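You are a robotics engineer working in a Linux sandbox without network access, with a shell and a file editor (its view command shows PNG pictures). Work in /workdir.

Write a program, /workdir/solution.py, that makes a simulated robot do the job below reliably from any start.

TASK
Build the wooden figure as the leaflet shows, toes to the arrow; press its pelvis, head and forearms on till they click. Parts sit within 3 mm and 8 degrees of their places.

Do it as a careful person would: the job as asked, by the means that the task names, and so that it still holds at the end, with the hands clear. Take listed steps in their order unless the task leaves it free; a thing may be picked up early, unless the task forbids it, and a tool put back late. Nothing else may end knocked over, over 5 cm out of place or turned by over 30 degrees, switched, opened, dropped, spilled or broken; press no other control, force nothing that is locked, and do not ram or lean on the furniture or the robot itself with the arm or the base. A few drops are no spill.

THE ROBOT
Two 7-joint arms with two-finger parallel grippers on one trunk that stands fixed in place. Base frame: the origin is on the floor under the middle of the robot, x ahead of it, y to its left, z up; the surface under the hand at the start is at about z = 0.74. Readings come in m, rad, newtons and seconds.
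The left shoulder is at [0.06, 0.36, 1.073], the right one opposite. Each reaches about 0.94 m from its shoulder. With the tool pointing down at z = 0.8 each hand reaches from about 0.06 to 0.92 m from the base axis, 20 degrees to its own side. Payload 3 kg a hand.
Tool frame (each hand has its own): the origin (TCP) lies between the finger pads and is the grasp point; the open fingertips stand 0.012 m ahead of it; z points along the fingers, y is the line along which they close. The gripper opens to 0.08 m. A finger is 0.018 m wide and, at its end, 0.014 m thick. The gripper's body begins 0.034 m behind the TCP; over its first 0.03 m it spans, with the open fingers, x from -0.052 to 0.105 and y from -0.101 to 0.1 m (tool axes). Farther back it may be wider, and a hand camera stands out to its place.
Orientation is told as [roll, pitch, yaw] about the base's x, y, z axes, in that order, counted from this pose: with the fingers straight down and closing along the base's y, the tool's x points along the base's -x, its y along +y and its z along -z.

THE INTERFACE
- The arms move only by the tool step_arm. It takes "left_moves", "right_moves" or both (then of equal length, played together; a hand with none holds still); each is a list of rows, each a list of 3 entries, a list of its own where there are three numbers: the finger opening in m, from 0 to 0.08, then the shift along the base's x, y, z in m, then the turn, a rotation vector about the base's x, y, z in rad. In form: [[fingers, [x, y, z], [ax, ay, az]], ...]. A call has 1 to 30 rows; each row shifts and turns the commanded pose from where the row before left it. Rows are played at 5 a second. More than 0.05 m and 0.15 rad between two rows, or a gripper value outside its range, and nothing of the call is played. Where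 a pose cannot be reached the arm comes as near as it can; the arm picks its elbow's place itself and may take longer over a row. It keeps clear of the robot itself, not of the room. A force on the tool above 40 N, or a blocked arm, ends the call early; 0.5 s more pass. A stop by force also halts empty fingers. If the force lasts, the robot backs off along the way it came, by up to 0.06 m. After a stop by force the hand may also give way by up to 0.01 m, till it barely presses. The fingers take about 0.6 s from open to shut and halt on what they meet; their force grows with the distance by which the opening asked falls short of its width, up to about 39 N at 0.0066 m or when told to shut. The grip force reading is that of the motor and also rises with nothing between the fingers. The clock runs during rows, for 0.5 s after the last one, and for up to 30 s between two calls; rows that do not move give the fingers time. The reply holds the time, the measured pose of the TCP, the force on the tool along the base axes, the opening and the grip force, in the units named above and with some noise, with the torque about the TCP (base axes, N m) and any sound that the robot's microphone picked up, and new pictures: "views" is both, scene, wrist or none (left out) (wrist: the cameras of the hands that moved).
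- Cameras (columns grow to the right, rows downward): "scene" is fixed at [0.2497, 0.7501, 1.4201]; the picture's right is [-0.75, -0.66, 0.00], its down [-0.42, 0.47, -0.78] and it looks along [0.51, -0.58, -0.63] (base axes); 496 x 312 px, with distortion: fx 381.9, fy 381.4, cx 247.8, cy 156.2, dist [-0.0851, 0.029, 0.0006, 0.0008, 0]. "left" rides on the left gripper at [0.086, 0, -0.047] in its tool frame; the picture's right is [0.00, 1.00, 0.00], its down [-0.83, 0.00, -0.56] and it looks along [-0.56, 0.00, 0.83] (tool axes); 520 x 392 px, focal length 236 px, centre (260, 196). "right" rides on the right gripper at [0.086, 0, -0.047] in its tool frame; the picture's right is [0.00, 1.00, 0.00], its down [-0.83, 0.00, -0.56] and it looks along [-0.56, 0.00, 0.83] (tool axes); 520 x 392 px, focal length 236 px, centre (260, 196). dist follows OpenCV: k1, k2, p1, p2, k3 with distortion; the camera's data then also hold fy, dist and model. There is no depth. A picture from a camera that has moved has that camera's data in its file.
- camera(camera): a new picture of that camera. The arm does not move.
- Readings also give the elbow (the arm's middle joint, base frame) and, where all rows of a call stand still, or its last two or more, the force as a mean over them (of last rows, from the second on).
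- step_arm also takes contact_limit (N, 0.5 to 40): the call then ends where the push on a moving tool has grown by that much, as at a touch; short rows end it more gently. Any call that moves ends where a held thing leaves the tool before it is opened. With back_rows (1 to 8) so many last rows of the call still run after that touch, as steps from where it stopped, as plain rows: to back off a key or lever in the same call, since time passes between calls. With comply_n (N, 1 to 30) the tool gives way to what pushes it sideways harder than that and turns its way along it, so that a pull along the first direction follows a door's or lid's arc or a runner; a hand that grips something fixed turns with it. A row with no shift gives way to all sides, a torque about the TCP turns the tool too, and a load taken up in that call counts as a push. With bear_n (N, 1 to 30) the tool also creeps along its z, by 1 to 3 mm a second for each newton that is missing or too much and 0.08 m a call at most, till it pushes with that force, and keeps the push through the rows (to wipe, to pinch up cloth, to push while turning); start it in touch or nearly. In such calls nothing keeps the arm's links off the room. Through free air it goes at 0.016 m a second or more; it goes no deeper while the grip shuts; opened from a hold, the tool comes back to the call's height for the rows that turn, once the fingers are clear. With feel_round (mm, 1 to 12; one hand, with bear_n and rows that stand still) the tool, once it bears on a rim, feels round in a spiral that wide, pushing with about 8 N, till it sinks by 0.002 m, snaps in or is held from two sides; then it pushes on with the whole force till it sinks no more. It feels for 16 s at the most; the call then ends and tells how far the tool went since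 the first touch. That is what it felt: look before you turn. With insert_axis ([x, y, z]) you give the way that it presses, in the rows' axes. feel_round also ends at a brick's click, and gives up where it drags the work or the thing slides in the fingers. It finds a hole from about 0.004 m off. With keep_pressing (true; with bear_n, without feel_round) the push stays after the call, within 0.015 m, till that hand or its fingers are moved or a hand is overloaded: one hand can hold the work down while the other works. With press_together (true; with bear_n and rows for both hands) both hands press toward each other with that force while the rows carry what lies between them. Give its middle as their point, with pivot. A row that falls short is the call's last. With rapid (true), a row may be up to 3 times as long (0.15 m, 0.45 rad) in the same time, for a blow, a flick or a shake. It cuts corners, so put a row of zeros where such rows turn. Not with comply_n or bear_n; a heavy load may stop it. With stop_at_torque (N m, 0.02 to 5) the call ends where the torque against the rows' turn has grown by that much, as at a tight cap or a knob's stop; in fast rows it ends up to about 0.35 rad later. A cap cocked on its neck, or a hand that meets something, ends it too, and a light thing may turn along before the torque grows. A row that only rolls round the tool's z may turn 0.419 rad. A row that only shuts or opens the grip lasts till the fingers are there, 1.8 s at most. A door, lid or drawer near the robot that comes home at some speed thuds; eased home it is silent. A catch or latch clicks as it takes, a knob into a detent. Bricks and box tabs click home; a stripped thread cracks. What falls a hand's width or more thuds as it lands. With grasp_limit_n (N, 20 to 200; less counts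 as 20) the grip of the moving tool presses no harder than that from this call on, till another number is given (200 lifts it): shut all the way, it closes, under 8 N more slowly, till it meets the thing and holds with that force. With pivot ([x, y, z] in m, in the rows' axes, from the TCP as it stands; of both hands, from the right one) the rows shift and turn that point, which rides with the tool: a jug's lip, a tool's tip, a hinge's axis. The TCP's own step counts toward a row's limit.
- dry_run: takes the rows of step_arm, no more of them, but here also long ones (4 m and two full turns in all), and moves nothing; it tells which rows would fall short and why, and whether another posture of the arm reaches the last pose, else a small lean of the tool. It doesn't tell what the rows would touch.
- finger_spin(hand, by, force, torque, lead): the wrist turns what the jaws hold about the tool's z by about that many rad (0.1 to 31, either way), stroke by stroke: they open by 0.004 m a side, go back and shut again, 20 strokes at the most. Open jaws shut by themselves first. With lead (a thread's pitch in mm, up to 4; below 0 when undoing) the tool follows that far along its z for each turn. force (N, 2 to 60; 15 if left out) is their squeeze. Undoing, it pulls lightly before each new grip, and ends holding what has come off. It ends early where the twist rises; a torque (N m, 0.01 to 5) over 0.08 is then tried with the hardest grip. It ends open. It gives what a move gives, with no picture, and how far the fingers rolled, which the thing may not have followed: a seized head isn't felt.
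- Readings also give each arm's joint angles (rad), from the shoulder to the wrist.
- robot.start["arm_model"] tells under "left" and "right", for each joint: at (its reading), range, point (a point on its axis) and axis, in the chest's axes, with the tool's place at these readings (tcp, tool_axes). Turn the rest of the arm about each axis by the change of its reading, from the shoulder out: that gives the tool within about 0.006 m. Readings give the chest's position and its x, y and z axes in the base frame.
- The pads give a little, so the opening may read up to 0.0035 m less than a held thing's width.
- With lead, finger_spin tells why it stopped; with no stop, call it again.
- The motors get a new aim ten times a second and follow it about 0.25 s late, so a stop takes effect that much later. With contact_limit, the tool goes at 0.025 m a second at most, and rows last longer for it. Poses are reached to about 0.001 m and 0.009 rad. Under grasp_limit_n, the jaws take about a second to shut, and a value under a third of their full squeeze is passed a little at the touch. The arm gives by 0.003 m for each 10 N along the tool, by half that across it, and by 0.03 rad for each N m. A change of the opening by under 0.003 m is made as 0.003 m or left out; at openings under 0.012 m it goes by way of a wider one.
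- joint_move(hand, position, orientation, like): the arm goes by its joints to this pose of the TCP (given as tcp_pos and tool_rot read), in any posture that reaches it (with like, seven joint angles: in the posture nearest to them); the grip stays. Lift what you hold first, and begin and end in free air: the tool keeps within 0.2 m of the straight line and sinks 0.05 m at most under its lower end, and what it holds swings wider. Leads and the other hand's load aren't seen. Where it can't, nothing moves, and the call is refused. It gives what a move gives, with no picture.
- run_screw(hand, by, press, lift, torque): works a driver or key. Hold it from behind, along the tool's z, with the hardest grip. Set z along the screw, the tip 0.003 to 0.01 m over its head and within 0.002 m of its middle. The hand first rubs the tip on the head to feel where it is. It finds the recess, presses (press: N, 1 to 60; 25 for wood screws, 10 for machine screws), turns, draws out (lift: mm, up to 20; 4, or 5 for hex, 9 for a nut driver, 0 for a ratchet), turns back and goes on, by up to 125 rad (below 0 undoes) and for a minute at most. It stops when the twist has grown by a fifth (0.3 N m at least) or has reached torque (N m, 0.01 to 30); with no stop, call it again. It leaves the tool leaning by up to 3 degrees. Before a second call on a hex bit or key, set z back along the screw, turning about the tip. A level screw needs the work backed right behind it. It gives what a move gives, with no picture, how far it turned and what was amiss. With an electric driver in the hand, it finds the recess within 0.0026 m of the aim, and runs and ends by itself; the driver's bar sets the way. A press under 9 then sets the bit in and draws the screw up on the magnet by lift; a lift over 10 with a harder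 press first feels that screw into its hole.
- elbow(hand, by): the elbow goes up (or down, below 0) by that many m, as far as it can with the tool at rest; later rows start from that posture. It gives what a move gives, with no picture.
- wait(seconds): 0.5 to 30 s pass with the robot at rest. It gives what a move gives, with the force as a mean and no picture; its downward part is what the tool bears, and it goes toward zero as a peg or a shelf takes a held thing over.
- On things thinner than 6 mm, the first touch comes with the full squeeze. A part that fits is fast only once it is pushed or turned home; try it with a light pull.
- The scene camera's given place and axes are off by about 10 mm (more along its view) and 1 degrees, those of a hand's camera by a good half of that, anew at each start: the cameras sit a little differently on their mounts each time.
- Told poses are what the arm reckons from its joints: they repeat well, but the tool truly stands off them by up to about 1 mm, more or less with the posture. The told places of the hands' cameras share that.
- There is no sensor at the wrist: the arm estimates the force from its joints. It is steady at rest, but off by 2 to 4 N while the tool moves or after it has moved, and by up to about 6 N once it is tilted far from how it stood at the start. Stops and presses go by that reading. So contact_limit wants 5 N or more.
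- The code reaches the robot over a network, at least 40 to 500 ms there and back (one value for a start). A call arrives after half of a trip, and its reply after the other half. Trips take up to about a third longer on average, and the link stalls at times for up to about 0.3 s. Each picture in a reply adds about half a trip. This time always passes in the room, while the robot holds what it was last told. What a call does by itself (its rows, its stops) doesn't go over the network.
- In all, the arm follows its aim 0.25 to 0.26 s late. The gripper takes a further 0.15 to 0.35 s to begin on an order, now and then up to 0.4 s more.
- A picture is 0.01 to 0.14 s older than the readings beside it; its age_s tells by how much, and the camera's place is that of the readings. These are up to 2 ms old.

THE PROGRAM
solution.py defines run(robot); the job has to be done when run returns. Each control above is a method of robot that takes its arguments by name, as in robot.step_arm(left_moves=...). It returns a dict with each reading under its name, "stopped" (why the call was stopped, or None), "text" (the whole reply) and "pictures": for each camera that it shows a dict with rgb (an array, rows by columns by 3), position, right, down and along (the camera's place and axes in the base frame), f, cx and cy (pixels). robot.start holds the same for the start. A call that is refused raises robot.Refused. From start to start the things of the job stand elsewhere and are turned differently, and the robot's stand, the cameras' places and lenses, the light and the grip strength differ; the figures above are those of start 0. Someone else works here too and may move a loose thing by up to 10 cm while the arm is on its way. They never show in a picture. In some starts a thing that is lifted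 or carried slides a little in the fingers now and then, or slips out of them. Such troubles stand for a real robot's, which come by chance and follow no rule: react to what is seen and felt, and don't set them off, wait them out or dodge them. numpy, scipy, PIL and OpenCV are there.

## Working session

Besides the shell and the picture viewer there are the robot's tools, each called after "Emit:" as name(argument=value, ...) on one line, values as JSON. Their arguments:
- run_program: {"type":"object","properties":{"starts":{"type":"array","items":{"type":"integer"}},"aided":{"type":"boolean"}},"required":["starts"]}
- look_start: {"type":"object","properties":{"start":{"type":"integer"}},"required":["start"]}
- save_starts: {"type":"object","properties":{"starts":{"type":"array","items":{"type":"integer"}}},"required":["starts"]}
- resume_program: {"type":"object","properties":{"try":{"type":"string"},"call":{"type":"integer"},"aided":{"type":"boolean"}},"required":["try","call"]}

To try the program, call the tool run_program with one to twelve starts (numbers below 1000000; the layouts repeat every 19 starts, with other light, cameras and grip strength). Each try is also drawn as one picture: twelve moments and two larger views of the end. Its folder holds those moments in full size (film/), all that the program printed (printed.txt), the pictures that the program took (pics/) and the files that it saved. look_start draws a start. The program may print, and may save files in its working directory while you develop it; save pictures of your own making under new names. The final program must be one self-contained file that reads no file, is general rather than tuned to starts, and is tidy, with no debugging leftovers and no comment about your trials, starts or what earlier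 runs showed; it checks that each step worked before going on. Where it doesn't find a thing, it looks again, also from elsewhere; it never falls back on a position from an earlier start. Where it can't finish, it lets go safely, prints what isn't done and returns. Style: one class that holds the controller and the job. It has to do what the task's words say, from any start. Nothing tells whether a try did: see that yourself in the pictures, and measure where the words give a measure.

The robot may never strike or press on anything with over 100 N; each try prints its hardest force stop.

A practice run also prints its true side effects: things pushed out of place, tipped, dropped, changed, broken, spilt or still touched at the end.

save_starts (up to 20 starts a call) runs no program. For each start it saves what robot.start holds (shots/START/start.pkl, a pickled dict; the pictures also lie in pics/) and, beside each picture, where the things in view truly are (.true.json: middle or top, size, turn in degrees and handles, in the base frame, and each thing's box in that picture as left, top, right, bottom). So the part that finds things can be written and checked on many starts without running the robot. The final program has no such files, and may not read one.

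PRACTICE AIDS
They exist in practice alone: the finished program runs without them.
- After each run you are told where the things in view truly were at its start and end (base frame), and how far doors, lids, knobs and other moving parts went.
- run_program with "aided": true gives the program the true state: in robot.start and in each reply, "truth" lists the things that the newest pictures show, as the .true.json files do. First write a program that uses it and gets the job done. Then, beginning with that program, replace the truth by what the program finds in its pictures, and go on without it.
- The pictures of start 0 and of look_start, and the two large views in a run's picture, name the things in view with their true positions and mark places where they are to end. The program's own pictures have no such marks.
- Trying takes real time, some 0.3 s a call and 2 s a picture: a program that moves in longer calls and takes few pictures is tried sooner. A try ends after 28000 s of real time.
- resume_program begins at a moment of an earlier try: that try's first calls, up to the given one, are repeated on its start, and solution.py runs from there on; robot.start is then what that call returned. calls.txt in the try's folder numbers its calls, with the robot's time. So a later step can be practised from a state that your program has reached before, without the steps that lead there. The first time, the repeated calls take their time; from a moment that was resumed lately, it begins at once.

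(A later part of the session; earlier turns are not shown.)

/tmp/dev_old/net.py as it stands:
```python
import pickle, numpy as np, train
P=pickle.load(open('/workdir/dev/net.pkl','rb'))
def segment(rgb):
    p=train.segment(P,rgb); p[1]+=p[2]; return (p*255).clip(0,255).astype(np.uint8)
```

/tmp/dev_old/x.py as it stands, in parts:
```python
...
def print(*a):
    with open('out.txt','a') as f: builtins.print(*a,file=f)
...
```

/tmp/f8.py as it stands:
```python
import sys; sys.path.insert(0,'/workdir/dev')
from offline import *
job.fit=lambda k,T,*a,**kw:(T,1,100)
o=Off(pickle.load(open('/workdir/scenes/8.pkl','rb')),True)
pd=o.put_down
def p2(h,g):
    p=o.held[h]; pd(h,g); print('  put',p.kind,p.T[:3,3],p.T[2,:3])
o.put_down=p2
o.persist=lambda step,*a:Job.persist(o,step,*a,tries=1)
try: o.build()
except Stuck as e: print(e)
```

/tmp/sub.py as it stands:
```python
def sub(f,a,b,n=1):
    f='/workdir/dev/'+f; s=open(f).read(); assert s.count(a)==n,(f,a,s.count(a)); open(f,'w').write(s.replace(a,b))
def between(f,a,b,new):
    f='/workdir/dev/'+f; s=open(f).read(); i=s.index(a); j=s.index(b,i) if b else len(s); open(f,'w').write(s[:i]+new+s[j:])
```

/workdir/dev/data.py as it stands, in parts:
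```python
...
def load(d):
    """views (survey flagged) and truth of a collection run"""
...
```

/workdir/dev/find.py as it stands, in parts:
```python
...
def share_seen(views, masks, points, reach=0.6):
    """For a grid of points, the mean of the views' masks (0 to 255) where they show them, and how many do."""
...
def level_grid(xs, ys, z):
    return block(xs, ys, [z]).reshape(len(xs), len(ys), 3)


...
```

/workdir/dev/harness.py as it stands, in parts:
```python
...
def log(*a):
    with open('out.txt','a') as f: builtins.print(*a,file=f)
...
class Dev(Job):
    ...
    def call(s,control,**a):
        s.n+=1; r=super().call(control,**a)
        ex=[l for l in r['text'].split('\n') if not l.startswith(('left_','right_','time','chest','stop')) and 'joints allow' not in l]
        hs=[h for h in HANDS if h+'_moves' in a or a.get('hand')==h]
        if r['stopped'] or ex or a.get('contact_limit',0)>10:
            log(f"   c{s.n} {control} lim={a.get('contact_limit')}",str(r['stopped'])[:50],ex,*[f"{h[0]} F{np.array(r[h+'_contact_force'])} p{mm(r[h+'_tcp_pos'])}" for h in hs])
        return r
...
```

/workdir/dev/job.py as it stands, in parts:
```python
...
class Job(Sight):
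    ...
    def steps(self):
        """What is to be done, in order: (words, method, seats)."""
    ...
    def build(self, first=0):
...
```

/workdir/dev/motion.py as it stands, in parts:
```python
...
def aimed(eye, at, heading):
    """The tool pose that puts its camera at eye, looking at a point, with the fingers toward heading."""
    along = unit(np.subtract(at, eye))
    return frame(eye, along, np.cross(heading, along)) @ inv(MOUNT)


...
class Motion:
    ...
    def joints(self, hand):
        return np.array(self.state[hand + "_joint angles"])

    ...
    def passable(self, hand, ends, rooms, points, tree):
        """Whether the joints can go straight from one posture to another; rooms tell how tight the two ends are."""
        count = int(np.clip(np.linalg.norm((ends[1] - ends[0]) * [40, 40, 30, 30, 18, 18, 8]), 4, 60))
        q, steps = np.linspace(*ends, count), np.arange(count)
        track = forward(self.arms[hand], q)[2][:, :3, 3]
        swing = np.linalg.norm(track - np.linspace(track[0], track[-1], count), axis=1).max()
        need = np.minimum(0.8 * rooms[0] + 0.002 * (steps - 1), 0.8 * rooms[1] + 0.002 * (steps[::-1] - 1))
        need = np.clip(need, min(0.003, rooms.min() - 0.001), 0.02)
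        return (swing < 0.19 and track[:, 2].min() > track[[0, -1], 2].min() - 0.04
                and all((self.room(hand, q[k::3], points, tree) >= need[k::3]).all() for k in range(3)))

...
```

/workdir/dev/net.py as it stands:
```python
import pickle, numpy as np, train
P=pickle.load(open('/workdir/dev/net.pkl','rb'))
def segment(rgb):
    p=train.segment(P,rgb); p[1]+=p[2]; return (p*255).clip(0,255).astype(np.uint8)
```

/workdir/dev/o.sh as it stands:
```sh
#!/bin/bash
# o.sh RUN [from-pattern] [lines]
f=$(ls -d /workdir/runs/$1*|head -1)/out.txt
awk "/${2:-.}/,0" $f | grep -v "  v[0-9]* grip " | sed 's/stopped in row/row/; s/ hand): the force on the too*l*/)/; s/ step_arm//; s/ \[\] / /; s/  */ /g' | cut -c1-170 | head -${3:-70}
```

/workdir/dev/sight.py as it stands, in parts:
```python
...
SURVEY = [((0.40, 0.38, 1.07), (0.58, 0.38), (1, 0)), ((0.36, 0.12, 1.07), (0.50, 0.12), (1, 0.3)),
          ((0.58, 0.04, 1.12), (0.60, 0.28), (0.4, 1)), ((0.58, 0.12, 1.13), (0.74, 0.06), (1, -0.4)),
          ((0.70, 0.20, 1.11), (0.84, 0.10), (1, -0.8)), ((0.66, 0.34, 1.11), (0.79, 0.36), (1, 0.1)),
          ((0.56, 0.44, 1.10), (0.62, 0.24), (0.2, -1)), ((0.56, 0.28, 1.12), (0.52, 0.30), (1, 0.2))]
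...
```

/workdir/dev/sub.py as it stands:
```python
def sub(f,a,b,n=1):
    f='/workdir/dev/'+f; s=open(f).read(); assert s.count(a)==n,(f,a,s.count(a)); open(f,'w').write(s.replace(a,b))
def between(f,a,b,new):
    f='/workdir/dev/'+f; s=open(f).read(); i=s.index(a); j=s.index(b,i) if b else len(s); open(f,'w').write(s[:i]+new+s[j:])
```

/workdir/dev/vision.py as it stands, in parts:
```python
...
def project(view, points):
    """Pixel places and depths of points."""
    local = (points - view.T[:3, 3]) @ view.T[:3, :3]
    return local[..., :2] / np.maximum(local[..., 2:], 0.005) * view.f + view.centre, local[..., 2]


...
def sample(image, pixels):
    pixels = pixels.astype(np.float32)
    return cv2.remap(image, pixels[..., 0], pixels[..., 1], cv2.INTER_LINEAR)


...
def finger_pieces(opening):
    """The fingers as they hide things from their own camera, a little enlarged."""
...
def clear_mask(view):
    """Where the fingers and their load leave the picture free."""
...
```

```bash
cd /workdir/dev; export OPENBLAS_NUM_THREADS=1; python3 - <<'E'
from sub import *
sub('motion.py',"""        need = np.minimum(0.8 * rooms[0] + 0.002 * (steps - 1), 0.8 * rooms[1] + 0.002 * (steps[::-1] - 1))
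""","""        first, last = rooms - 0.2 * abs(rooms)
        need = np.minimum(first + 0.002 * (steps - 1), last + 0.002 * (steps[::-1] - 1))
""")
E
python3 /tmp/f8.py 2>&1 | sed -n 8,20p; cat collect.py
```

```text
54 grip thigh left [0.63 0.09 0.74] w0.024 tilt0 cost0.9
  put thigh [0.55 0.18 0.74] [0. 0. 1.]
+ thigh
81 grip foot left [0.84 0.38 0.75] w0.045 tilt15 cost8.1
  put foot [ 0.54 -0.19  0.76] [ 0.85  0.   -0.53]
+ foot
97 grip foot right [ 0.54 -0.19  0.76] w0.045 tilt38 cost4.2
135 grip shin left [0.79 0.17 0.75] w0.02 tilt0 cost-0.0
153 grip shin left [0.53 0.09 0.74] w0.02 tilt0 cost-0.0
172 grip knee left [0.6  0.35 0.74] w0.018 tilt0 cost0.8
190 grip knee left [0.6  0.15 0.74] w0.018 tilt0 cost1.0
209 grip thigh left [0.55 0.31 0.74] w0.024 tilt0 cost0.0
227 grip thigh left [0.55 0.18 0.74] w0.024 tilt0 cost0.1
from motion import *
import pickle, cv2, time
SURVEY = [((0.40, 0.38, 1.07), (0.58, 0.38), (1, 0)), ((0.36, 0.12, 1.07), (0.50, 0.12), (1, 0.3)),
          ((0.58, 0.04, 1.12), (0.60, 0.28), (0.4, 1)), ((0.58, 0.12, 1.13), (0.74, 0.06), (1, -0.4)),
          ((0.70, 0.20, 1.11), (0.84, 0.10), (1, -0.8)), ((0.71, 0.36, 1.11), (0.79, 0.36), (1, 0.1)),
          ((0.56, 0.44, 1.10), (0.62, 0.24), (0.2, -1)), ((0.56, 0.28, 1.12), (0.52, 0.30), (1, 0.2))]
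NAMES={'figure base':'base','figure foot':'foot','figure shin':'shin','knee ball':'knee','figure thigh':'thigh','waist ball':'waist','figure chest':'chest','figure neck':'neck','upper arm':'upper arm','figure pelvis':'pelvis','figure head':'head'}
def pack(reply):
    r=dict(reply); r['pictures']={c:{**p,'rgb':cv2.imencode('.png',p['rgb'])[1]} for c,p in reply['pictures'].items()}; return r
def unpack(r):
    r=dict(r); r['pictures']={c:{**p,'rgb':cv2.imdecode(p['rgb'],1)} for c,p in r['pictures'].items()}; return r
def run(robot):
    m=Motion(robot); log=[pack(robot.start)]; truth={}
    rng=np.random.default_rng(int(robot.start['pictures']['left']['rgb'].sum()))
    def shot(hand,w=OPEN):
        r=m.fingers(hand,w,1,views='wrist'); log.append(pack(r))
        for t in r['truth']: truth[t['name'],tuple(t['centre'])]=t
    for hand,side in HANDS.items():
        m.park([h for h in HANDS if h!=hand][0])
        for eye,at,hd in SURVEY:
            t=time.time()
            try: m.travel(hand,aimed(np.multiply(eye,[1,side,1]),[at[0],at[1]*side,TABLE],[hd[0],hd[1]*side,0]))
            except Stuck as e: print(hand,eye,e); continue
            shot(hand)
    P=[block(np.arange(0.72,1.0,0.02),np.arange(0.02,0.7,0.02),np.arange(0.76,1.0,0.03)),block(np.arange(0.3,1.0,0.015),np.arange(-0.55,-0.1,0.015),[0.822])]
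    for t in truth.values():
        c=np.array(t['centre']); r=max(t['size'][:2])/2 if not t['tilt'] else max(t['size'])/2
        P.append(block(np.linspace(c[0]-r,c[0]+r,int(r/0.005)+2),np.linspace(c[1]-r,c[1]+r,int(r/0.005)+2),[t['foot_top_z'][1]] if 'base' not in t['name'] else [0.762]))
        if 'base' in t['name']: P.append(block(c[0]+np.array([-.015,0,.015]),c[1]+np.array([-.015,0,.015]),np.arange(0.76,0.93,0.01)))
    m.fixtures=np.vstack(P); tree=cKDTree(m.fixtures)
    things=list(truth.values())
    for hand,side in (('right',-1),('left',1)):
        m.park([h for h in HANDS if h!=hand][0]); n=0
        cand=[t for t in things if t['centre'][1]*side>-0.12]
        for k in range(600):
            if n>=(18 if side<0 else 13): break
            t=cand[n*7%len(cand) if k%12<11 else rng.integers(len(cand))] if (cand:=[cand[i] for i in (rng.permutation(len(cand)) if k%30==0 else range(len(cand)))]) else 0; c=np.array(t['centre'])
            if rng.random()<0.12: c=np.array([t['centre'] for t in things if 'base' in t['name']][0])+[0,0,rng.uniform(-0.06,0.09)]
            tilt=rng.uniform(0,1.25); az=rng.uniform(0,2*np.pi); d=np.array([np.sin(tilt)*np.cos(az),np.sin(tilt)*np.sin(az),np.cos(tilt)])
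            hd=az+np.pi+rng.normal(0,0.6)
            T=aimed(c+d*rng.uniform(0.095,0.2),c+rng.normal(0,0.012,3),[np.cos(hd),np.sin(hd),0.3])
            if T[2,2]>-0.6 or T[0,3]<0.3 or m.gripper_room(T[None],OPEN,m.fixtures)[0]<0.012: continue
            try: m.travel(hand,T)
            except Stuck as e: print(hand,str(e)[:40],m.tool(hand)[:3,3],m.tool(hand)[:3,2],m.joints(hand)); continue
            shot(hand,OPEN if rng.random()<0.5 else rng.uniform(0.03,0.06)); n+=1
    pickle.dump(log,open('data.pkl','wb'))
```

```bash
cd /workdir/dev; export OPENBLAS_NUM_THREADS=1; cat > /tmp/cov.py <<'E'
import sys; sys.path.insert(0,'/workdir/dev')
from job import *
import pickle
def views(S):
    V=[]
    for side in (1,-1):
        m=np.array([1,side,1])
        for eye,at,h in S:
            tool=aimed(np.array(eye)*m,np.append(at,TABLE)*m,np.append(h,0)*m)
            v=SimpleNamespace(rgb=np.zeros((392,520,3)),T=tool@MOUNT,f=236,centre=np.array([259.5,195.5]),hand=[(finger_pieces(0.08),tool)]); v.clear=clear_mask(v); V.append(v)
    return V
V=views(SURVEY)
xs,ys=np.arange(0.3,1.0,0.05),np.arange(-0.05,0.66,0.05)
g=level_grid(xs,ys,TABLE+0.01)
c=share_seen(V,[v.clear*255 for v in V],g,0.55)[1]
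d=np.min([np.where(sample(v.clear,project(v,g)[0])>0,project(v,g)[1],9) for v in V],0)
print('    ',' '.join(f'{y:5.2f}' for y in ys))
for x,r,e in zip(xs,c,d): print(f'{x:.2f}',' '.join(f'{int(a):2d}/{int(min(100*b,99)):2d}' for a,b in zip(r,e)))
P=np.array([T[:2,3] for n in range(19) for T in pickle.load(open(f'/workdir/scenes/{n}.pkl','rb'))['T'] if T is not None])
print(P.min(0),P.max(0)); print(P[abs(P[:,1])>0.44].round(2).tolist())
E
python3 /tmp/cov.py
```

```text
     -0.05  0.00  0.05  0.10  0.15  0.20  0.25  0.30  0.35  0.40  0.45  0.50  0.55  0.60  0.65
0.30  6/27  6/27  6/27  6/27  5/27  4/27  4/27  4/27  4/27  3/28  2/40  2/40  1/40  1/41  1/41
0.35  5/29  6/29  5/29  7/25  6/25  6/25  5/25  5/25  5/25  5/25  4/25  3/25  2/25  2/25  2/25
0.40  7/30  4/31  7/30  8/28  7/28  6/28  6/28  5/28  5/28  5/28  5/27  3/28  2/28  2/28  2/28
0.45  9/30  6/31  9/30  8/30  7/30  7/30  6/30  5/30  5/30  5/30  5/28  2/30  2/30  2/30  2/30
0.50 12/29 10/30 12/29 10/28  8/31  8/30  7/32  5/32  5/32  5/31  5/28  3/32  2/32  3/29  3/30
0.55 12/31 14/28 12/31 10/29 11/28  9/29  9/29  8/30  5/30  6/30  6/29  4/31  4/31  3/31  3/31
0.60 13/30 14/29 13/30 11/30 11/30 11/29 10/31  8/31  7/31  6/31  7/30  4/27  3/33  4/33  3/33
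0.65 13/32 16/29 13/32 11/32 11/32 11/30 11/29 10/33  8/33  7/33  6/31  3/28  3/34  4/34  3/35
0.70 13/26 16/29 13/26 11/34 10/33 10/32 11/31 11/30 10/28  8/34  8/31  3/29  2/36  2/36  2/36
0.75 12/27 14/29 12/27 11/35  9/35 11/34 11/33 11/31 10/30 10/29  8/32  6/30  3/37  1/38  1/38
0.80 12/27 14/30 11/27  9/35  9/37 10/33  9/34 11/33 10/32  9/31  9/29  5/30  5/28  1/39  1/40
0.85 10/32 10/30 10/32  9/35 10/38  8/37  8/36  8/35  7/34  8/32  7/31  5/30  4/29  1/41  1/41
0.90  9/33  6/40  9/33  8/35 10/38  9/39  8/38  8/37  5/35  5/34  6/33  4/32  2/42  1/43  1/43
0.95  7/41  6/41  7/41  8/36  9/38 11/41  9/39  7/38  6/37  5/36  5/35  2/44  2/44  1/54  0/59
[ 0.30486172 -0.5156385 ] [0.94038292 0.51796659]
[[0.54, 0.51], [0.73, -0.48], [0.52, 0.49], [0.57, 0.44], [0.67, 0.52], [0.79, 0.48], [0.75, -0.46], [0.67, 0.44], [0.72, -0.48], [0.77, 0.45], [0.66, -0.52], [0.46, -0.46], [0.64, -0.48], [0.54, -0.5], [0.83, -0.48], [0.9, -0.48], [0.67, -0.46], [0.83, -0.45], [0.76, -0.45], [0.68, -0.49], [0.55, 0.51]]
```

```bash
cd /workdir; cat > solution.py <<'E'
import sys
sys.path.insert(0,'/workdir/dev')
from harness import boot as run
E
ls dev/resume.txt 2>/dev/null; ls runs | tail -12; df -h /workdir | tail -1
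```

```text
010_start47
010_start48
011_start38
012_start49
013_start50
014_start57
015_start57
016_start57
017_start57
018_start52
018_start55
018_start56
/dev/vda        252G  3.6G   78G   5% /
```

Emit:
run_program(starts=[58,60], aided=true)

```text
start 58: the program ran to its end; ended at 908 s after 440 calls; force stops 1, the hardest at 40 N; side effects: none; picture: runs/019_start58/film.png
truly, at the start (base frame, m): figure base middle [0.707, -0.007, 0.832], turned 35.0 degrees; figure foot middle [0.653, 0.289, 0.747], turned 134.0 degrees; figure shin middle [0.577, 0.423, 0.769], turned -162.0 degrees; knee ball middle [0.545, 0.099, 0.747], turned 70.0 degrees; figure thigh middle [0.661, 0.219, 0.769], turned -121.0 degrees; figure foot middle [0.525, 0.405, 0.747], turned 173.0 degrees; figure shin middle [0.602, 0.267, 0.769], turned -85.0 degrees; knee ball middle [0.754, 0.299, 0.755], turned 138.0 degrees; figure thigh middle [0.874, 0.119, 0.75], turned -167.0 degrees; waist ball middle [0.576, -0.41, 0.748], turned -165.0 degrees; figure chest middle [0.586, -0.248, 0.77], turned -169.0 degrees; figure neck middle [0.765, -0.376, 0.754], turned -69.0 degrees; upper arm middle [0.547, 0.041, 0.77], turned 152.0 degrees; upper arm middle [0.614, -0.133, 0.77], turned 143.0 degrees; figure pelvis middle [0.885, -0.051, 0.75], turned 87.0 degrees; figure head middle [0.562, -0.056, 0.753], turned -140.0 degrees
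truly, at the end (base frame, m): figure base middle [0.663, -0.001, 0.832], turned -91.0 degrees; figure foot middle [0.65, -0.015, 0.769], turned -89.0 degrees; figure shin middle [0.663, 0.013, 0.806], turned 153.0 degrees; figure thigh middle [0.664, 0.013, 0.878], turned -126.0 degrees; figure foot middle [0.651, 0.013, 0.769], turned -90.0 degrees; figure shin middle [0.663, -0.015, 0.806], turned -39.0 degrees; knee ball middle [0.663, 0.013, 0.842], turned 116.0 degrees; figure thigh middle [0.663, -0.015, 0.878], turned 56.0 degrees; waist ball middle [0.576, -0.41, 0.748], turned -165.0 degrees; figure chest middle [0.586, -0.248, 0.77], turned -169.0 degrees; figure neck middle [0.765, -0.376, 0.754], turned -69.0 degrees; upper arm middle [0.547, 0.041, 0.77], turned 152.0 degrees; upper arm middle [0.614, -0.133, 0.77], turned 143.0 degrees; figure pelvis middle [0.812, -0.312, 0.811], turned -101.0 degrees; figure head middle [0.562, -0.056, 0.753], turned -140.0 degrees; figure forearm middle [0.564, 0.135, 0.776], turned -45.0 degrees
failed Stuck('no pelvis can be taken')

start 60: the program ran to its end; ended at 1145 s after 505 calls; force stops 0; side effects: none; picture: runs/019_start60/film.png
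truly, at the start (base frame, m): figure base middle [0.535, 0.093, 0.832], turned 96.0 degrees; figure foot middle [0.385, 0.021, 0.747], turned 13.0 degrees; figure shin middle [0.602, 0.3, 0.777], turned -13.0 degrees; knee ball middle [0.366, 0.199, 0.747], turned -178.0 degrees; figure thigh middle [0.389, 0.095, 0.769], turned -68.0 degrees; figure foot middle [0.552, 0.523, 0.747], turned 137.0 degrees; figure shin middle [0.409, 0.17, 0.769], turned 70.0 degrees; knee ball middle [0.547, 0.218, 0.747], turned -18.0 degrees; figure thigh middle [0.448, 0.26, 0.769], turned 89.0 degrees; waist ball middle [0.337, -0.177, 0.748], turned -86.0 degrees; figure chest middle [0.748, -0.175, 0.77], turned -74.0 degrees; figure neck middle [0.67, -0.069, 0.746], turned 110.0 degrees; upper arm middle [0.306, 0.104, 0.77], turned 124.0 degrees; upper arm middle [0.39, -0.04, 0.77], turned 105.0 degrees; figure pelvis middle [0.571, -0.038, 0.75], turned -106.0 degrees; figure head middle [0.653, -0.377, 0.753], turned -104.0 degrees
truly, at the end (base frame, m): figure base middle [0.597, 0.0, 0.832], turned -90.0 degrees; figure foot middle [0.585, -0.014, 0.769], turned -89.0 degrees; figure shin middle [0.597, 0.014, 0.806], turned -47.0 degrees; knee ball middle [0.597, -0.014, 0.842], turned -148.0 degrees; figure thigh middle [0.597, -0.014, 0.878], turned -44.0 degrees; figure foot middle [0.584, 0.014, 0.769], turned -92.0 degrees; figure shin middle [0.597, -0.014, 0.806], turned 126.0 degrees; knee ball middle [0.597, 0.014, 0.842], turned -32.0 degrees; figure thigh middle [0.597, 0.014, 0.878], turned 129.0 degrees; waist ball middle [0.597, 0.0, 0.947], turned 3.0 degrees; figure chest middle [0.597, 0.0, 0.985], turned -95.0 degrees; figure neck middle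 [0.597, 0.0, 1.014], turned 89.0 degrees; upper arm middle [0.592, -0.059, 1.021], turned 30.0 degrees; upper arm middle [0.603, 0.059, 1.021], turned 150.0 degrees; figure pelvis middle [0.597, 0.0, 0.97], turned 90.0 degrees; figure head middle [0.597, 0.0, 1.04], turned 128.0 degrees
done 505 210 1145.1
```

```bash
cd /workdir; dev/o.sh 019_start58 'step 13' 60; echo; grep -n "STUCK" runs/019_start60/out.txt; dev/o.sh 019_start60 'put the waist' 75
```

```text
== step 13 put the pelvis on c372 t783.4 real453
!! STUCK no pelvis can be taken @ fetch
v161 stock missing lying ['head']
!! STUCK no pelvis can be taken @ fetch
v177 stock missing lying ['head']
!! STUCK no pelvis can be taken @ fetch
Traceback (most recent call last):
 File "/workdir/dev/harness.py", line 105, in run
 try: d.build(first); builtins.print('done',d.n,d.nv,d.state['time'])
 ~~~~~~~^^^^^^^
 File "/workdir/dev/job.py", line 566, in build
 self.persist(method, *seats)
 ~~~~~~~~~~~~^^^^^^^^^^^^^^^^
 File "/workdir/dev/harness.py", line 30, in persist
 return super().persist(step,*a,tries=s.tries)
 ~~~~~~~~~~~~~~~^^^^^^^^^^^^^^^^^^^^^^^
 File "/workdir/dev/job.py", line 345, in persist
 return step(*arguments)
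 File "/workdir/dev/job.py", line 469, in mount
 hand = self.fetch(seat)
 File "/workdir/dev/job.py", line 318, in fetch
 raise Stuck(f"no {seat.kind} can be taken")
motion.Stuck: no pelvis can be taken


79:!! STUCK the fingers met something on their way to the knee @ grip
196:!! STUCK the pelvis doesn't go on its pin @ thread
== step 15 put the waist on c350 t797.6 real453
c350 grip waist left at[ 336. -177.5 740. ] tilt0 w26+16 cost1.4
 v147 see waist d[ 0.7 -0.4 -1.5] sh1.00/156 err[-0.2 -0.9 -1. ] tilt0/0 yaw-123/-86
 (ignored) of the figure is not where it was
 v150 carrier pelvis d[1.4 0. 0.4] a[ 0.3 -0.4 1.9] sh0.35/128 err[1.5 0.1 0.4] tilt0/0 yaw-87/91
 (ignored) of the figure is not where it was
 v151 carrier pelvis d[-0.1 -0.4 -0.4] a[ 0.1 -0.8 -0.1] sh0.34/71 err[ 0.6 -0.4 0. ] tilt1/0 yaw-87/91
 v151 c364 over seat [-0.6 0.3 98.8] pin95 F[-0.9 0.4 2. ]
 v151 c365 over seat [-0.3 0.5 90. ] pin95 F[0. 1.5 4.2]
 c366 lim=9 row 6 (left) l F[ 1. 2.1 -1.1] p[ 597.5 -0.6 1032.9]
 v152 c367 over seat [-0.2 1.1 80.1] pin95 F[0.6 2.6 0.4]
 v153 sits waist True d[-0.4 -0.7 -0.4] sh0.97/30 err[ 0.9 0.7 -0.3] tilt1/0 yaw-87/6
== step 16 put the chest on c369 t838.9 real476
c369 grip chest right at[ 747.7 -175.7 741. ] tilt0 w32+16 cost0.8
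 v155 see chest d[ 0.2 0.3 -0.6] sh0.95/332 err[-0.1 -0.4 0.1] tilt0/0 yaw-74/-74
 v158 carrier pelvis d[-0.5 -0.9 -0.3] a[0.2 0.6 1.8] sh0.51/94 err[ 0.7 -1.6 -0.3] tilt1/0 yaw-85/91
 v159 carrier pelvis d[-0.3 0.5 -0.1] a[0.2 0.1 0.2] sh0.78/50 err[ 0.6 -1.4 -0.4] tilt1/0 yaw-85/91
 v159 c383 over seat [-0.4 -0. 82. ] pin78 F[-1.8 -1.3 -1.1]
 v159 c384 over seat [-0.8 -0.2 70.9] pin78 F[-3. 0.5 -1.6]
 v160 c386 over seat [-0.2 -0.7 9.1] pin78 F[-2.8 0.2 -1. ]
 v161 sits chest True d[ 0. -0.4 2.4] sh0.92/143 err[ 0.5 -1.6 -0.5] tilt1/0 yaw-85/-86
== step 17 put the neck on c388 t883.2 real504
c388 grip neck right at[669.6 -69.5 739.5] tilt27 w17+16 cost1.5
 v163 see neck d[-0.4 0. -0. ] sh0.95/133 err[-0.8 -0.5 -0.5] tilt0/0 yaw-98/110
 c394 lim=7 None ['the right forearm leant on something, up to 33 N', 'hardest press of base, trunk or arm so far: 33 N'] r F[-0.2 -2.5 -1.3] p[674.6 -68.8 763.8]
 c395 lim=None row 1 (right hand): the arm was blocked ['the right forearm leant on something, up to 31 N', 'heard: pop', 'hardest press of base, trunk or arm so far: 33 
 c396 lim=None None ['the right forearm leant on something, up to 8 N', 'heard: snap', 'hardest press of base, trunk or arm so far: 33 N'] r F[ 0. -1.2 0.4] p[672.5 -69.7
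 c397 joint_move lim=None None ['hardest press of base, trunk or arm so far: 33 N'] r F[-0.1 -2.1 -0.4] p[ 617.5 -116.3 925.5]
 c398 joint_move lim=None None ['hardest press of base, trunk or arm so far: 33 N'] r F[-1.7 -1.2 -1.6] p[ 602.7 -70.6 1133.2]
 c399 lim=None None ['hardest press of base, trunk or arm so far: 33 N'] r F[-1. -1.1 -1.8] p[ 603.1 -70.8 1132.9]
 c400 lim=None None ['hardest press of base, trunk or arm so far: 33 N'] r F[-0.1 -3.2 -0.4] p[ 625.6 -15.4 1133. ]
 (ignored) of the figure is not where it was
 v166 carrier pelvis d[-0.9 0.3 -0.1] a[-0.1 -0.1 -0.3] sh0.41/29 err[-0.5 -1.1 0.5] tilt1/0 yaw-85/91
 c401 lim=None None ['hardest press of base, trunk or arm so far: 33 N'] r F[-2.1 -1.4 -0.6] p[ 600. -4.5 1069. ]
 (ignored) of the figure is not where it was
 v167 carrier pelvis d[ 0.4 0.5 -0.4] a[ 0. -0.1 0.1] sh0.62/24 err[-0.2 -0.5 0.1] tilt1/0 yaw-85/91
 c402 lim=None None ['hardest press of base, trunk or arm so far: 33 N'] r F[ 0.2 -2.3 0.9] p[ 599.6 -3.2 1057.3]
 v167 c402 over seat [-0.1 0.1 29.9] pin27 F[ 0.2 -2.3 0.9]
 c403 lim=9 None ['hardest press of base, trunk or arm so far: 33 N'] r F[-0.5 -1.5 -0.5] p[ 600.1 -2.7 1046.5]
 v167 c403 over seat [-0.4 0.6 19.1] pin27 F[-0.5 -1.5 -0.5]
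 c404 lim=9 None ['hardest press of base, trunk or arm so far: 33 N'] r F[-0.4 -0.4 1.1] p[ 600.2 -2.4 1028.7]
 c405 lim=None None ['hardest press of base, trunk or arm so far: 33 N'] r F[-0.5 -0.9 1.3] p[ 600.2 -2.4 1029.2]
 v168 c405 over seat [-0.4 0.5 1.8] pin27 F[-0.5 -0.9 1.3]
 c406 lim=None None ['hardest press of base, trunk or arm so far: 33 N'] r F[-0.7 -1.4 1.6] p[ 600.4 -2.3 1029.3]
 c407 lim=None None ['hardest press of base, trunk or arm so far: 33 N'] r F[-1.6 -3.1 -0.8] p[ 624.7 -14.5 1083.2]
 v169 sits neck True d[0.4 0.9 0.2] sh0.62/29 err[-1.5 -1.1 -1.3] tilt1/0 yaw-85/91
== step 18 put the head on c407 t919.6 real533
c407 grip head right at[ 672.1 -381.5 754.6] tilt0 w29+16 cost0.3
 c408 joint_move lim=None None ['hardest press of base, trunk or arm so far: 33 N'] r F[-1.4 0.2 -0.3] p[ 658. -337.9 814.8]
 c409 lim=None None ['hardest press of base, trunk or arm so far: 33 N'] r F[-2.3 -1.1 -1. ] p[ 658.1 -338.3 814.5]
 c410 lim=None None ['hardest press of base, trunk or arm so far: 33 N'] r F[-1.4 -0.1 0.3] p[ 643.2 -415.6 814.4]
 v171 see head d[-0.2 0.6 -0.7] sh1.00/128 err[-1.1 0. 0.6] tilt92/92 yaw-100/-104
 c411 lim=None None ['hardest press of base, trunk or arm so far: 33 N'] r F[-1.5 -0.4 -0.5] p[ 650.5 -376.9 793.8]
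 c412 lim=7 None ['hardest press of base, trunk or arm so far: 33 N'] r F[-1.5 -0.3 -0.9] p[ 650.6 -377.2 753.1]
 c413 lim=None None ['hardest press of base, trunk or arm so far: 33 N'] r F[-1.6 -0.3 -0.7] p[ 650.5 -377.1 752.9]
 c414 lim=None None ['hardest press of base, trunk or arm so far: 33 N'] r F[-2.2 -1.5 -1.3] p[ 650.4 -376.8 797.6]
 c415 joint_move lim=None None ['hardest press of base, trunk or arm so far: 33 N'] r F[-0.9 0.4 -1.6] p[ 631.3 -222.8 1130.9]
 c416 joint_move lim=None None ['hardest press of base, trunk or arm so far: 33 N'] r F[-0.6 0.9 -1.7] p[ 524.2 -7. 1078.7]
 c417 lim=None None ['hardest press of base, trunk or arm so far: 33 N'] r F[-0.6 0.9 -1.7] p[ 524.2 -7.1 1078.6]
 c418 lim=None None ['hardest press of base, trunk or arm so far: 33 N'] r F[-1.5 2. -1.2] p[ 563.9 62.1 1079.7]
 (ignored) of the figure is not where it was
 v174 carrier pelvis d[ 0.4 1.9 -0. ] a[-0. -0. -0.] sh1.00/8 err[0.1 1.4 0.1] tilt1/0 yaw-85/91
 c419 lim=None None ['hardest press of base, trunk or arm so far: 33 N'] r F[-0.3 1.5 -2.3] p[ 596.8 -0.9 1068.2]
 (ignored) of the figure is not where it was
 v175 carrier pelvis d[-0.6 -0.2 -0. ] a[-0. 0. 0.1] sh0.00/4 err[-0.5 1.2 0.1] tilt1/0 yaw-85/91
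 c420 lim=None None ['hardest press of base, trunk or arm so far: 33 N'] r F[-1.8 2.8 -0.7] p[ 595.8 0.3 1056.7]
 v175 c420 over seat [-0.4 0. 17.2] pin14 F[-1.8 2.8 -0.7]
 c421 lim=9 None ['hardest press of base, trunk or arm so far: 33 N'] r F[0.2 1.8 2.2] p[ 597.4 -0.2 1048.3]
 v175 c421 over seat [0.3 1.5 8.8] pin14 F[0.2 1.8 2.2]
 c422 lim=9 None ['hardest press of base, trunk or arm so far: 33 N'] r F[1.5 3.2 4.7] p[ 597. -0.4 1045.9]
 c423 lim=None None ['hardest press of base, trunk or arm so far: 33 N'] r F[1.5 3.2 4.6] p[ 597. -0.4 1045.9]
 v176 c423 over seat [0.6 1.1 6.6] pin14 F[1.5 3.2 4.6]
 c424 lim=12 None ['hardest press of base, trunk or arm so far: 33 N'] r F[1.7 3.8 7.1] p[ 596.9 -0.5 1045.6]
 c425 lim=22 None ['heard: snap', 'hardest press of base, trunk or arm so far: 33 N'] r F[ 1.8 3.5 10.6] p[ 596.5 -0.7 1041.2]
 c426 lim=None None ['hardest press of base, trunk or arm so far: 33 N'] r F[-2.1 3.1 -0.7] p[ 596.8 -0.7 1041.2]
```

View /workdir/runs/019_start60/film.png

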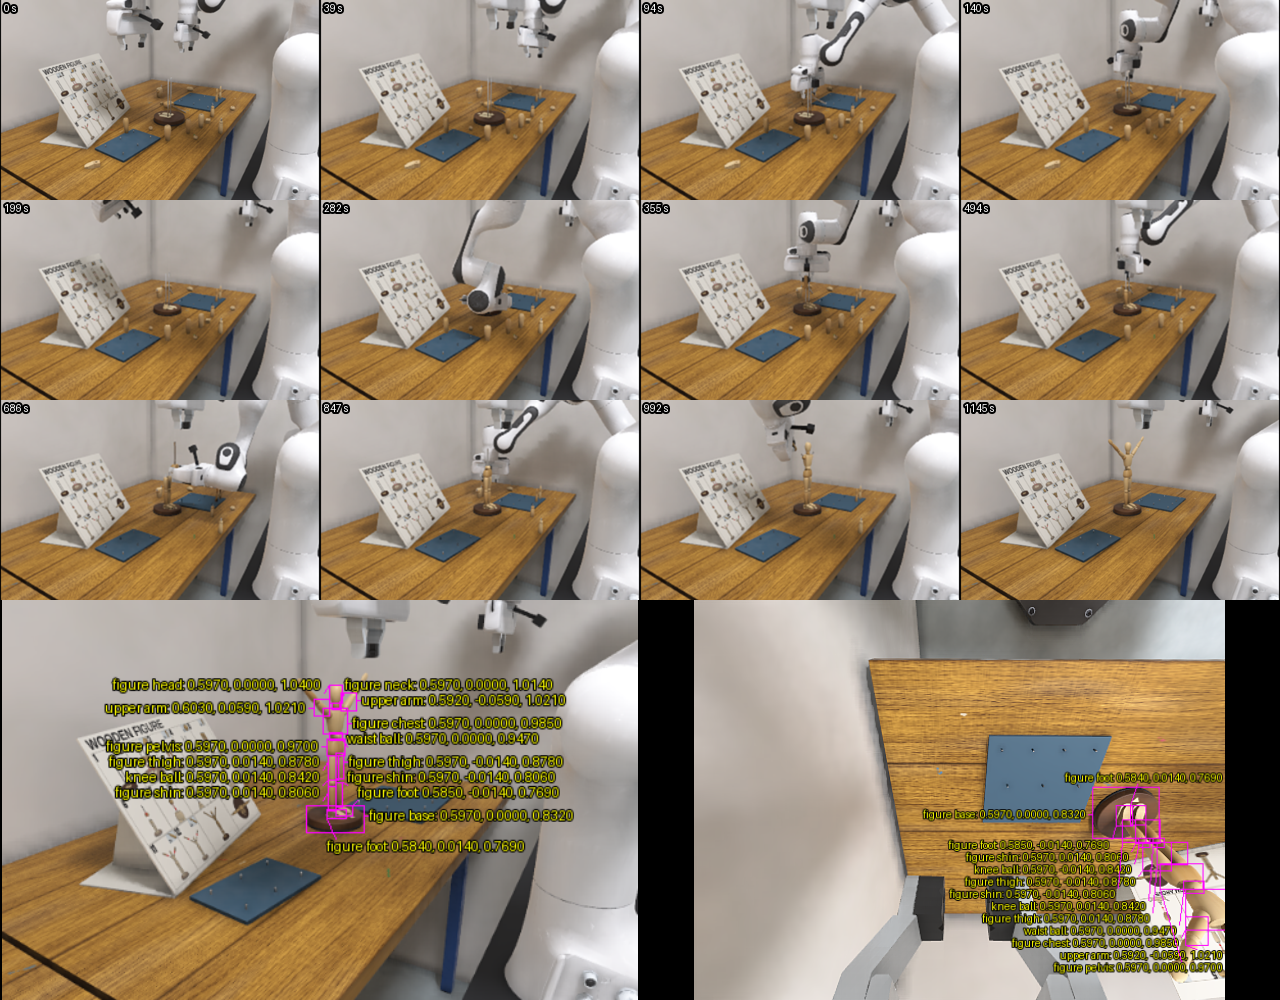

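```bash
cd /workdir; sed -i "s/and 'joints allow' not in l\]/and 'joints allow' not in l and 'hardest press' not in l]/" dev/harness.py; dev/o.sh 019_start58 . 400 | grep -v "over seat\|carrier base\|sits \|hardest" | head -90; grep -n "grip \(pelvis\|forearm\)" runs/019_start58/out.txt | cut -c1-150
```

```text
v16 stock missing lying ['pelvis', 'head', 'thigh']
scene [0.49, 1.22, -0.57] 2 [1. 4.4 3.6 5.4 1.7 1. ] [-2.6 -3.6 1.9 -0.7 5.6 -3.9]
== step 0 stand the base in reach c34 t57.5 real35
c34 grip forearm right at[ 702.7 -270.8 748.3] tilt0 w8+16 cost0.6
 v17 see forearm d[-0.1 -0.5 -0.3] sh1.00/126 
 put forearm at[563. 135.2 740.6] z1.00 sh0.95/61
c49 grip pelvis right at[821.2 -47.3 758.1] tilt49 w32+16 cost8.9
 v23 see pelvis d[ 0.1 0. -1.2] sh0.87/388 err[-0.7 0.7 -0.7] tilt97/96 yaw87/87
 c55 lim=7 None ['right hand out of reach, approached as far as the arm can: row 9 (row 9: the arm is stretched; short by 0.005 m and 0.0 rad)'] r F[ 0.3 -0.8 0.4] p[834.
 c72 joint_move lim=None stopped (right hand): the held thing left the tool ['heard: thud'] r F[ 0.7 -2.1 0.1] p[ 713.6 -457.1 1045.1]
!! STUCK the arm was stopped on its way @ route
v41 stock missing lying ['head', 'thigh']
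c108 grip base right at[707.1 -7.1 739.4] tilt0 w32+16 cost0.2
 put base at[664.3 -0.1 740.1] z1.00 sh0.97/359
== step 1 put the left foot on c122 t238.4 real138
c122 grip foot left at[525.4 392.7 740.4] tilt0 w18+16 cost0.8
 v48 see foot d[-0.3 0. -0.4] sh0.99/198 err[1.7 0.1 0.5] tilt0/0 yaw173/173
 c139 lim=None None ['heard: thud'] l F[-0.7 0.7 2. ] p[665.7 12.7 899.9]
== step 2 turn the left foot to the arrow c140 t278.2 real162
 v56 foot angle 71.2 sh0.00/120 err[ 1.7 -0.2 -1. ] tilt0/0 yaw-161/-155
 true 64.9 e1.3
 nudge 64.9 -> 1.1
 v58 foot angle 188.1 sh0.00/115 err[23.8 -1. -0.4] tilt0/0 yaw82/-89
 true -1.0 e1.3
== step 3 put the right foot on c161 t326.7 real179
c161 grip foot left at[646.3 280.1 740.1] tilt15 w18+16 cost1.2
 v60 see foot d[-0.5 0.3 0.1] sh0.99/178 err[1.7 0.1 0.7] tilt0/0 yaw134/134
 c167 lim=7 row 10 (left) l F[-0.7 -0.3 2. ] p[646.3 280.5 755. ]
!! STUCK the fingers met something on their way to the foot @ grip
 c168 lim=20 None l F[0.3 1.4 2.7] p[657.1 291.7 812.4]
c168 grip foot left at[645.8 280.4 740.2] tilt15 w18+16 cost1.2
 v62 see foot d[ 0. -0. 0.1] sh1.00/179 err[1.8 0. 0.8] tilt0/0 yaw134/134
 c185 lim=None None ['heard: thud'] l F[ 0.9 -0.6 0.2] p[665. -14.5 899.3]
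== step 4 turn the right foot to the arrow c186 t381.8 real209
 v70 foot angle 69.0 sh0.00/121 err[ 1. -0.4 -1.4] tilt0/0 yaw-21/-21
 true 68.7 e1.7
 nudge 68.7 -> 1.1
 v72 foot angle 275.3 sh0.02/87 err[12.3 12. -1.2] tilt0/0 yaw-176/-89
 true 2.3 e1.6
== step 5 put the left shin on c206 t429.3 real229
c206 grip shin left at[578.4 422.8 739.6] tilt0 w20+16 cost-0.2
 v74 see shin d[-0.2 0.1 0.7] sh0.99/173 err[ 1.2 -0.1 0.3] tilt0/0 yaw-78/-162
== step 6 put the right shin on c224 t471.4 real255
c224 grip shin left at[603.8 267.3 740.1] tilt0 w20+16 cost-0.2
 v82 see shin d[-0.5 -0.3 0.4] sh0.98/171 err[1.3 0. 0.5] tilt0/0 yaw173/-85
 c239 lim=9 row 9 (left) l F[-0.9 -0.5 0.6] p[664. -15.8 941.3]
== step 7 put the left knee on c242 t509.9 real280
c242 grip knee left at[755.1 298. 748.8] tilt0 w18+16 cost0.8
 v90 see knee d[ 0.2 0. -0.7] sh1.00/109 err[ 1.3 -1. 0. ] tilt0/0 yaw-160/138
== step 8 put the right knee on c259 t544.6 real301
c259 grip knee left at[546. 98.7 740.1] tilt0 w18+16 cost1.0
 v98 see knee d[ 0.3 -1.1 -0.8] sh1.00/54 err[ 1.3 -1.4 -0.7] tilt0/0 yaw-157/70
!! STUCK the knee lies otherwise than it seemed @ grip
c263 grip knee left at[546.3 97.6 739.3] tilt15 w18+16 cost1.4
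 v100 see knee d[-0.7 0.7 0.7] sh1.00/110 err[ 0.7 -0.7 0. ] tilt0/0 yaw-117/70
== step 9 put the left thigh on c281 t587.5 real327
c281 grip thigh left at[662. 218.9 740.4] tilt0 w24+16 cost0.1
 v108 see thigh d[ 0. -0.2 0.2] sh1.00/178 err[ 1. -0.3 0.6] tilt0/0 yaw151/-121
== step 10 put the right thigh on c299 t627.1 real358
c299 grip thigh left at[872.8 146.9 751.4] tilt38 w58+16 cost11.0
 v116 see thigh d[ 0. 0.6 -0.3] sh0.95/188 err[-0.2 -0.5 1.6] tilt84/84 yaw-0/-167
 put thigh at[ 532.2 -129.7 748.5] z0.13 sh0.86/91
c315 grip thigh right at[ 532.2 -129.7 748.5] tilt15 w24+16 cost0.8
 v122 see thigh d[ 0.2 0.9 -1.2] sh0.95/184 err[-0.4 0.5 1.1] tilt84/84 yaw2/-166
 c334 lim=9 row 3 (right) r F[ 1.2 -0.5 0.4] p[661.3 -17.6 966.6]
 c342 lim=9 row 3 (right) r F[1.2 0.5 1.3] p[661.9 -19. 966.8]
 c349 lim=9 row 13 (right hand): the force on the t r F[2.4 1. 1.3] p[661.3 -20.3 967. ]
 c357 lim=9 row 10 (right hand): the force on the t r F[ 0.6 -1.3 -3.5] p[662. -17.1 944.3]
== step 11 turn the left foot to the arrow c360 t750.0 real441
 v142 foot angle 181.1 sh0.02/55 err[24.4 -0.4 -0.3] tilt0/0 yaw88/-90
 true -0.9 e0.6
== step 12 turn the right foot to the arrow c366 t766.7 real447
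 v144 foot angle 268.1 sh0.00/49 err[13.1 12.8 0.1] tilt0/0 yaw177/-89
 true 2.1 e0.2
== step 13 put the pelvis on c372 t783.4 real453
!! STUCK no pelvis can be taken @ fetch
v161 stock missing lying ['head']
!! STUCK no pelvis can be taken @ fetch
v177 stock missing lying ['head']
!! STUCK no pelvis can be taken @ fetch
Traceback (most recent call last):
 File "/workdir/dev/harness.py", line 105, in run
 try: d.build(first); builtins.print('done',d.n,d.nv,d.state['time'])
 ~~~~~~~^^^^^^^
 File "/workdir/dev/job.py", line 566, in build
 self.persist(method, *seats)
 ~~~~~~~~~~~~^^^^^^^^^^^^^^^^
 File "/workdir/dev/harness.py", line 30, in persist
 return super().persist(step,*a,tries=s.tries)
 ~~~~~~~~~~~~~~~^^^^^^^^^^^^^^^^^^^^^^^
4:c34 grip forearm right at[ 702.7 -270.8  748.3] tilt0 w8+16 cost0.6
7:c49 grip pelvis right at[821.2 -47.3 758.1] tilt49 w32+16 cost8.9
10:   v24 grip pelvis d[ 0.6  0.  -0.5] a[-0.5  0.3  0.3] sh0.95/204 err[-1.3 -0.3 -2. ] tilt97/93 yaw86/86
```

```bash
cd /workdir; sed -n '54,76p' runs/019_start58/calls.txt | cut -c1-210; echo; sed -n '388,398p' runs/019_start60/calls.txt | cut -c1-250; ls runs/019_start58
```

```text
54 119.2 s step_arm
55 121.5 s step_arm
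56 122.9 s step_arm
57 124.9 s step_arm
58 129.9 s joint_move
59 133.0 s joint_move
60 134.7 s joint_move
61 135.4 s step_arm
62 137.2 s step_arm
63 139.9 s joint_move
64 141.8 s joint_move
65 142.6 s step_arm
66 144.4 s joint_move
67 145.2 s step_arm
68 147.5 s joint_move
69 148.2 s step_arm
70 151.3 s joint_move
71 152.1 s step_arm
72 153.7 s joint_move
73 154.5 s step_arm
74 156.2 s joint_move
75 156.9 s step_arm
76 159.8 s joint_move

388 883.2 s step_arm
389 885.9 s joint_move
390 887.8 s joint_move
391 889.1 s step_arm
392 890.9 s step_arm
393 893.1 s step_arm
394 895.7 s step_arm
395 896.9 s step_arm
396 898.9 s step_arm
397 901.0 s joint_move
398 902.3 s joint_move
calls.txt
film
film.png
out.txt
pics
printed.txt
scene.pkl
solution.py
state0.pkl
state1.pkl
state10.pkl
state11.pkl
state12.pkl
state13.pkl
state2.pkl
state3.pkl
state4.pkl
state5.pkl
state6.pkl
state7.pkl
state8.pkl
state9.pkl
views.pkl
```

```bash
cd /workdir; sed -n '7,22p' runs/019_start58/out.txt | cut -c1-200; cd dev; export OPENBLAS_NUM_THREADS=1; python3 vw.py 019_start58 '[23,24,25,26,27,28,29,30]' 196
```

```text
c49 grip pelvis right at[821.2 -47.3 758.1] tilt49 w32+16 cost8.9
   v23 see pelvis d[ 0.1  0.  -1.2] sh0.87/388 err[-0.7  0.7 -0.7] tilt97/96 yaw87/87
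   c55 step_arm lim=7 None ['right hand out of reach, approached as far as the arm can: row 9 (row 9: the arm is stretched; short by 0.005 m and 0.0 rad)'] r F[ 0.3 -0.8  0.4] p[834.5 -72.5 763.7]
   v24 grip pelvis d[ 0.6  0.  -0.5] a[-0.5  0.3  0.3] sh0.95/204 err[-1.3 -0.3 -2. ] tilt97/93 yaw86/86
   c72 joint_move lim=None stopped (right hand): the held thing left the tool ['heard: thud'] r F[ 0.7 -2.1  0.1] p[ 713.6 -457.1 1045.1]
!! STUCK the arm was stopped on its way @ route
v41 stock missing [] lying ['head', 'thigh']
c108 grip base right at[707.1  -7.1 739.4] tilt0 w32+16 cost0.2
   v42 carrier base d[-0.8  0.4  0.5] a[ 0.2 -0.1 -0. ] sh0.98/735 err[-0.5  0.4 -0. ] tilt0/0 yaw35/35
   v43 grip base d[0.1 0.5 0.5] a[-0.2  0.2 -0.1] sh0.91/440 err[-0.5 -0.   0.2] tilt0/0 yaw35/35
   put base at[664.3  -0.1 740.1] z1.00 sh0.97/359
== step 1 put the left foot on c122 t238.4 real138
c122 grip foot left at[525.4 392.7 740.4] tilt0 w18+16 cost0.8
   v48 see foot d[-0.3  0.  -0.4] sh0.99/198 err[1.7 0.1 0.5] tilt0/0 yaw173/173
   v49 grip foot d[-0.7  0.5 -0. ] a[-0.   0.6  0.1] sh0.92/92 err[ 1.  -1.7 -0.3] tilt1/0 yaw173/173
   v51 carrier base d[ 1.4 -0.6  1.2] a[0.1 0.1 0.1] sh0.98/584 err[ 0.7 -0.7  1.3] tilt0/0 yaw-90/-90
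```

View /workdir/v/a.png

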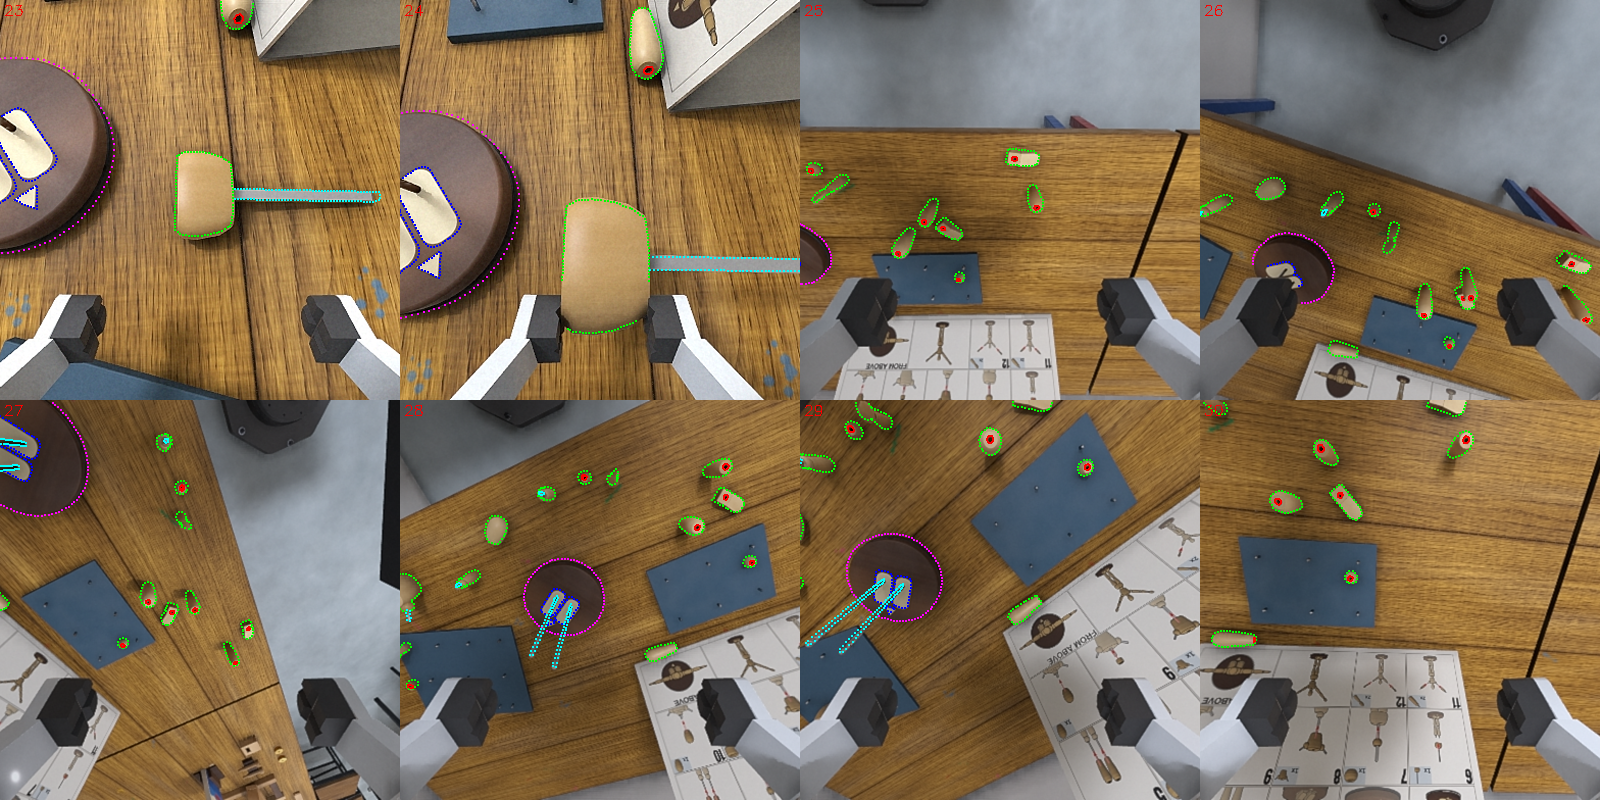

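```bash
cd /workdir/dev; python3 - <<'E'
from sub import *
sub('harness.py',"""        s.n+=1; r=super().call(control,**a)
""","""        try: r=super().call(control,**a)
        except s.robot.Refused as e: log('   refused',control,str(e)[:260],'from',np.round(s.joints(a['hand']),2).tolist() if 'hand' in a else '','like',np.round(a.get('like',0),2).tolist()); raise
        s.n+=1
        with open('joints.pkl','ab') as f: pickle.dump(dict(n=s.n,control=control,args=a,text=r['text'],time=r['time'],q={h:s.joints(h) for h in HANDS},tool={h:s.tool(h) for h in HANDS}),f)
""")
sub('harness.py',"    try: d.build(first);","""    if os.path.exists('/workdir/dev/last.txt'):
        last=int(open('/workdir/dev/last.txt').read()); st=d.steps; d.steps=lambda:st()[:last+1]
    try: d.build(first);""")
E
echo "019_start60 17" > resume.txt; echo 17 > last.txt; grep -n "883.2" ../runs/019_start60/calls.txt
```

```text
388:388 883.2 s step_arm
```

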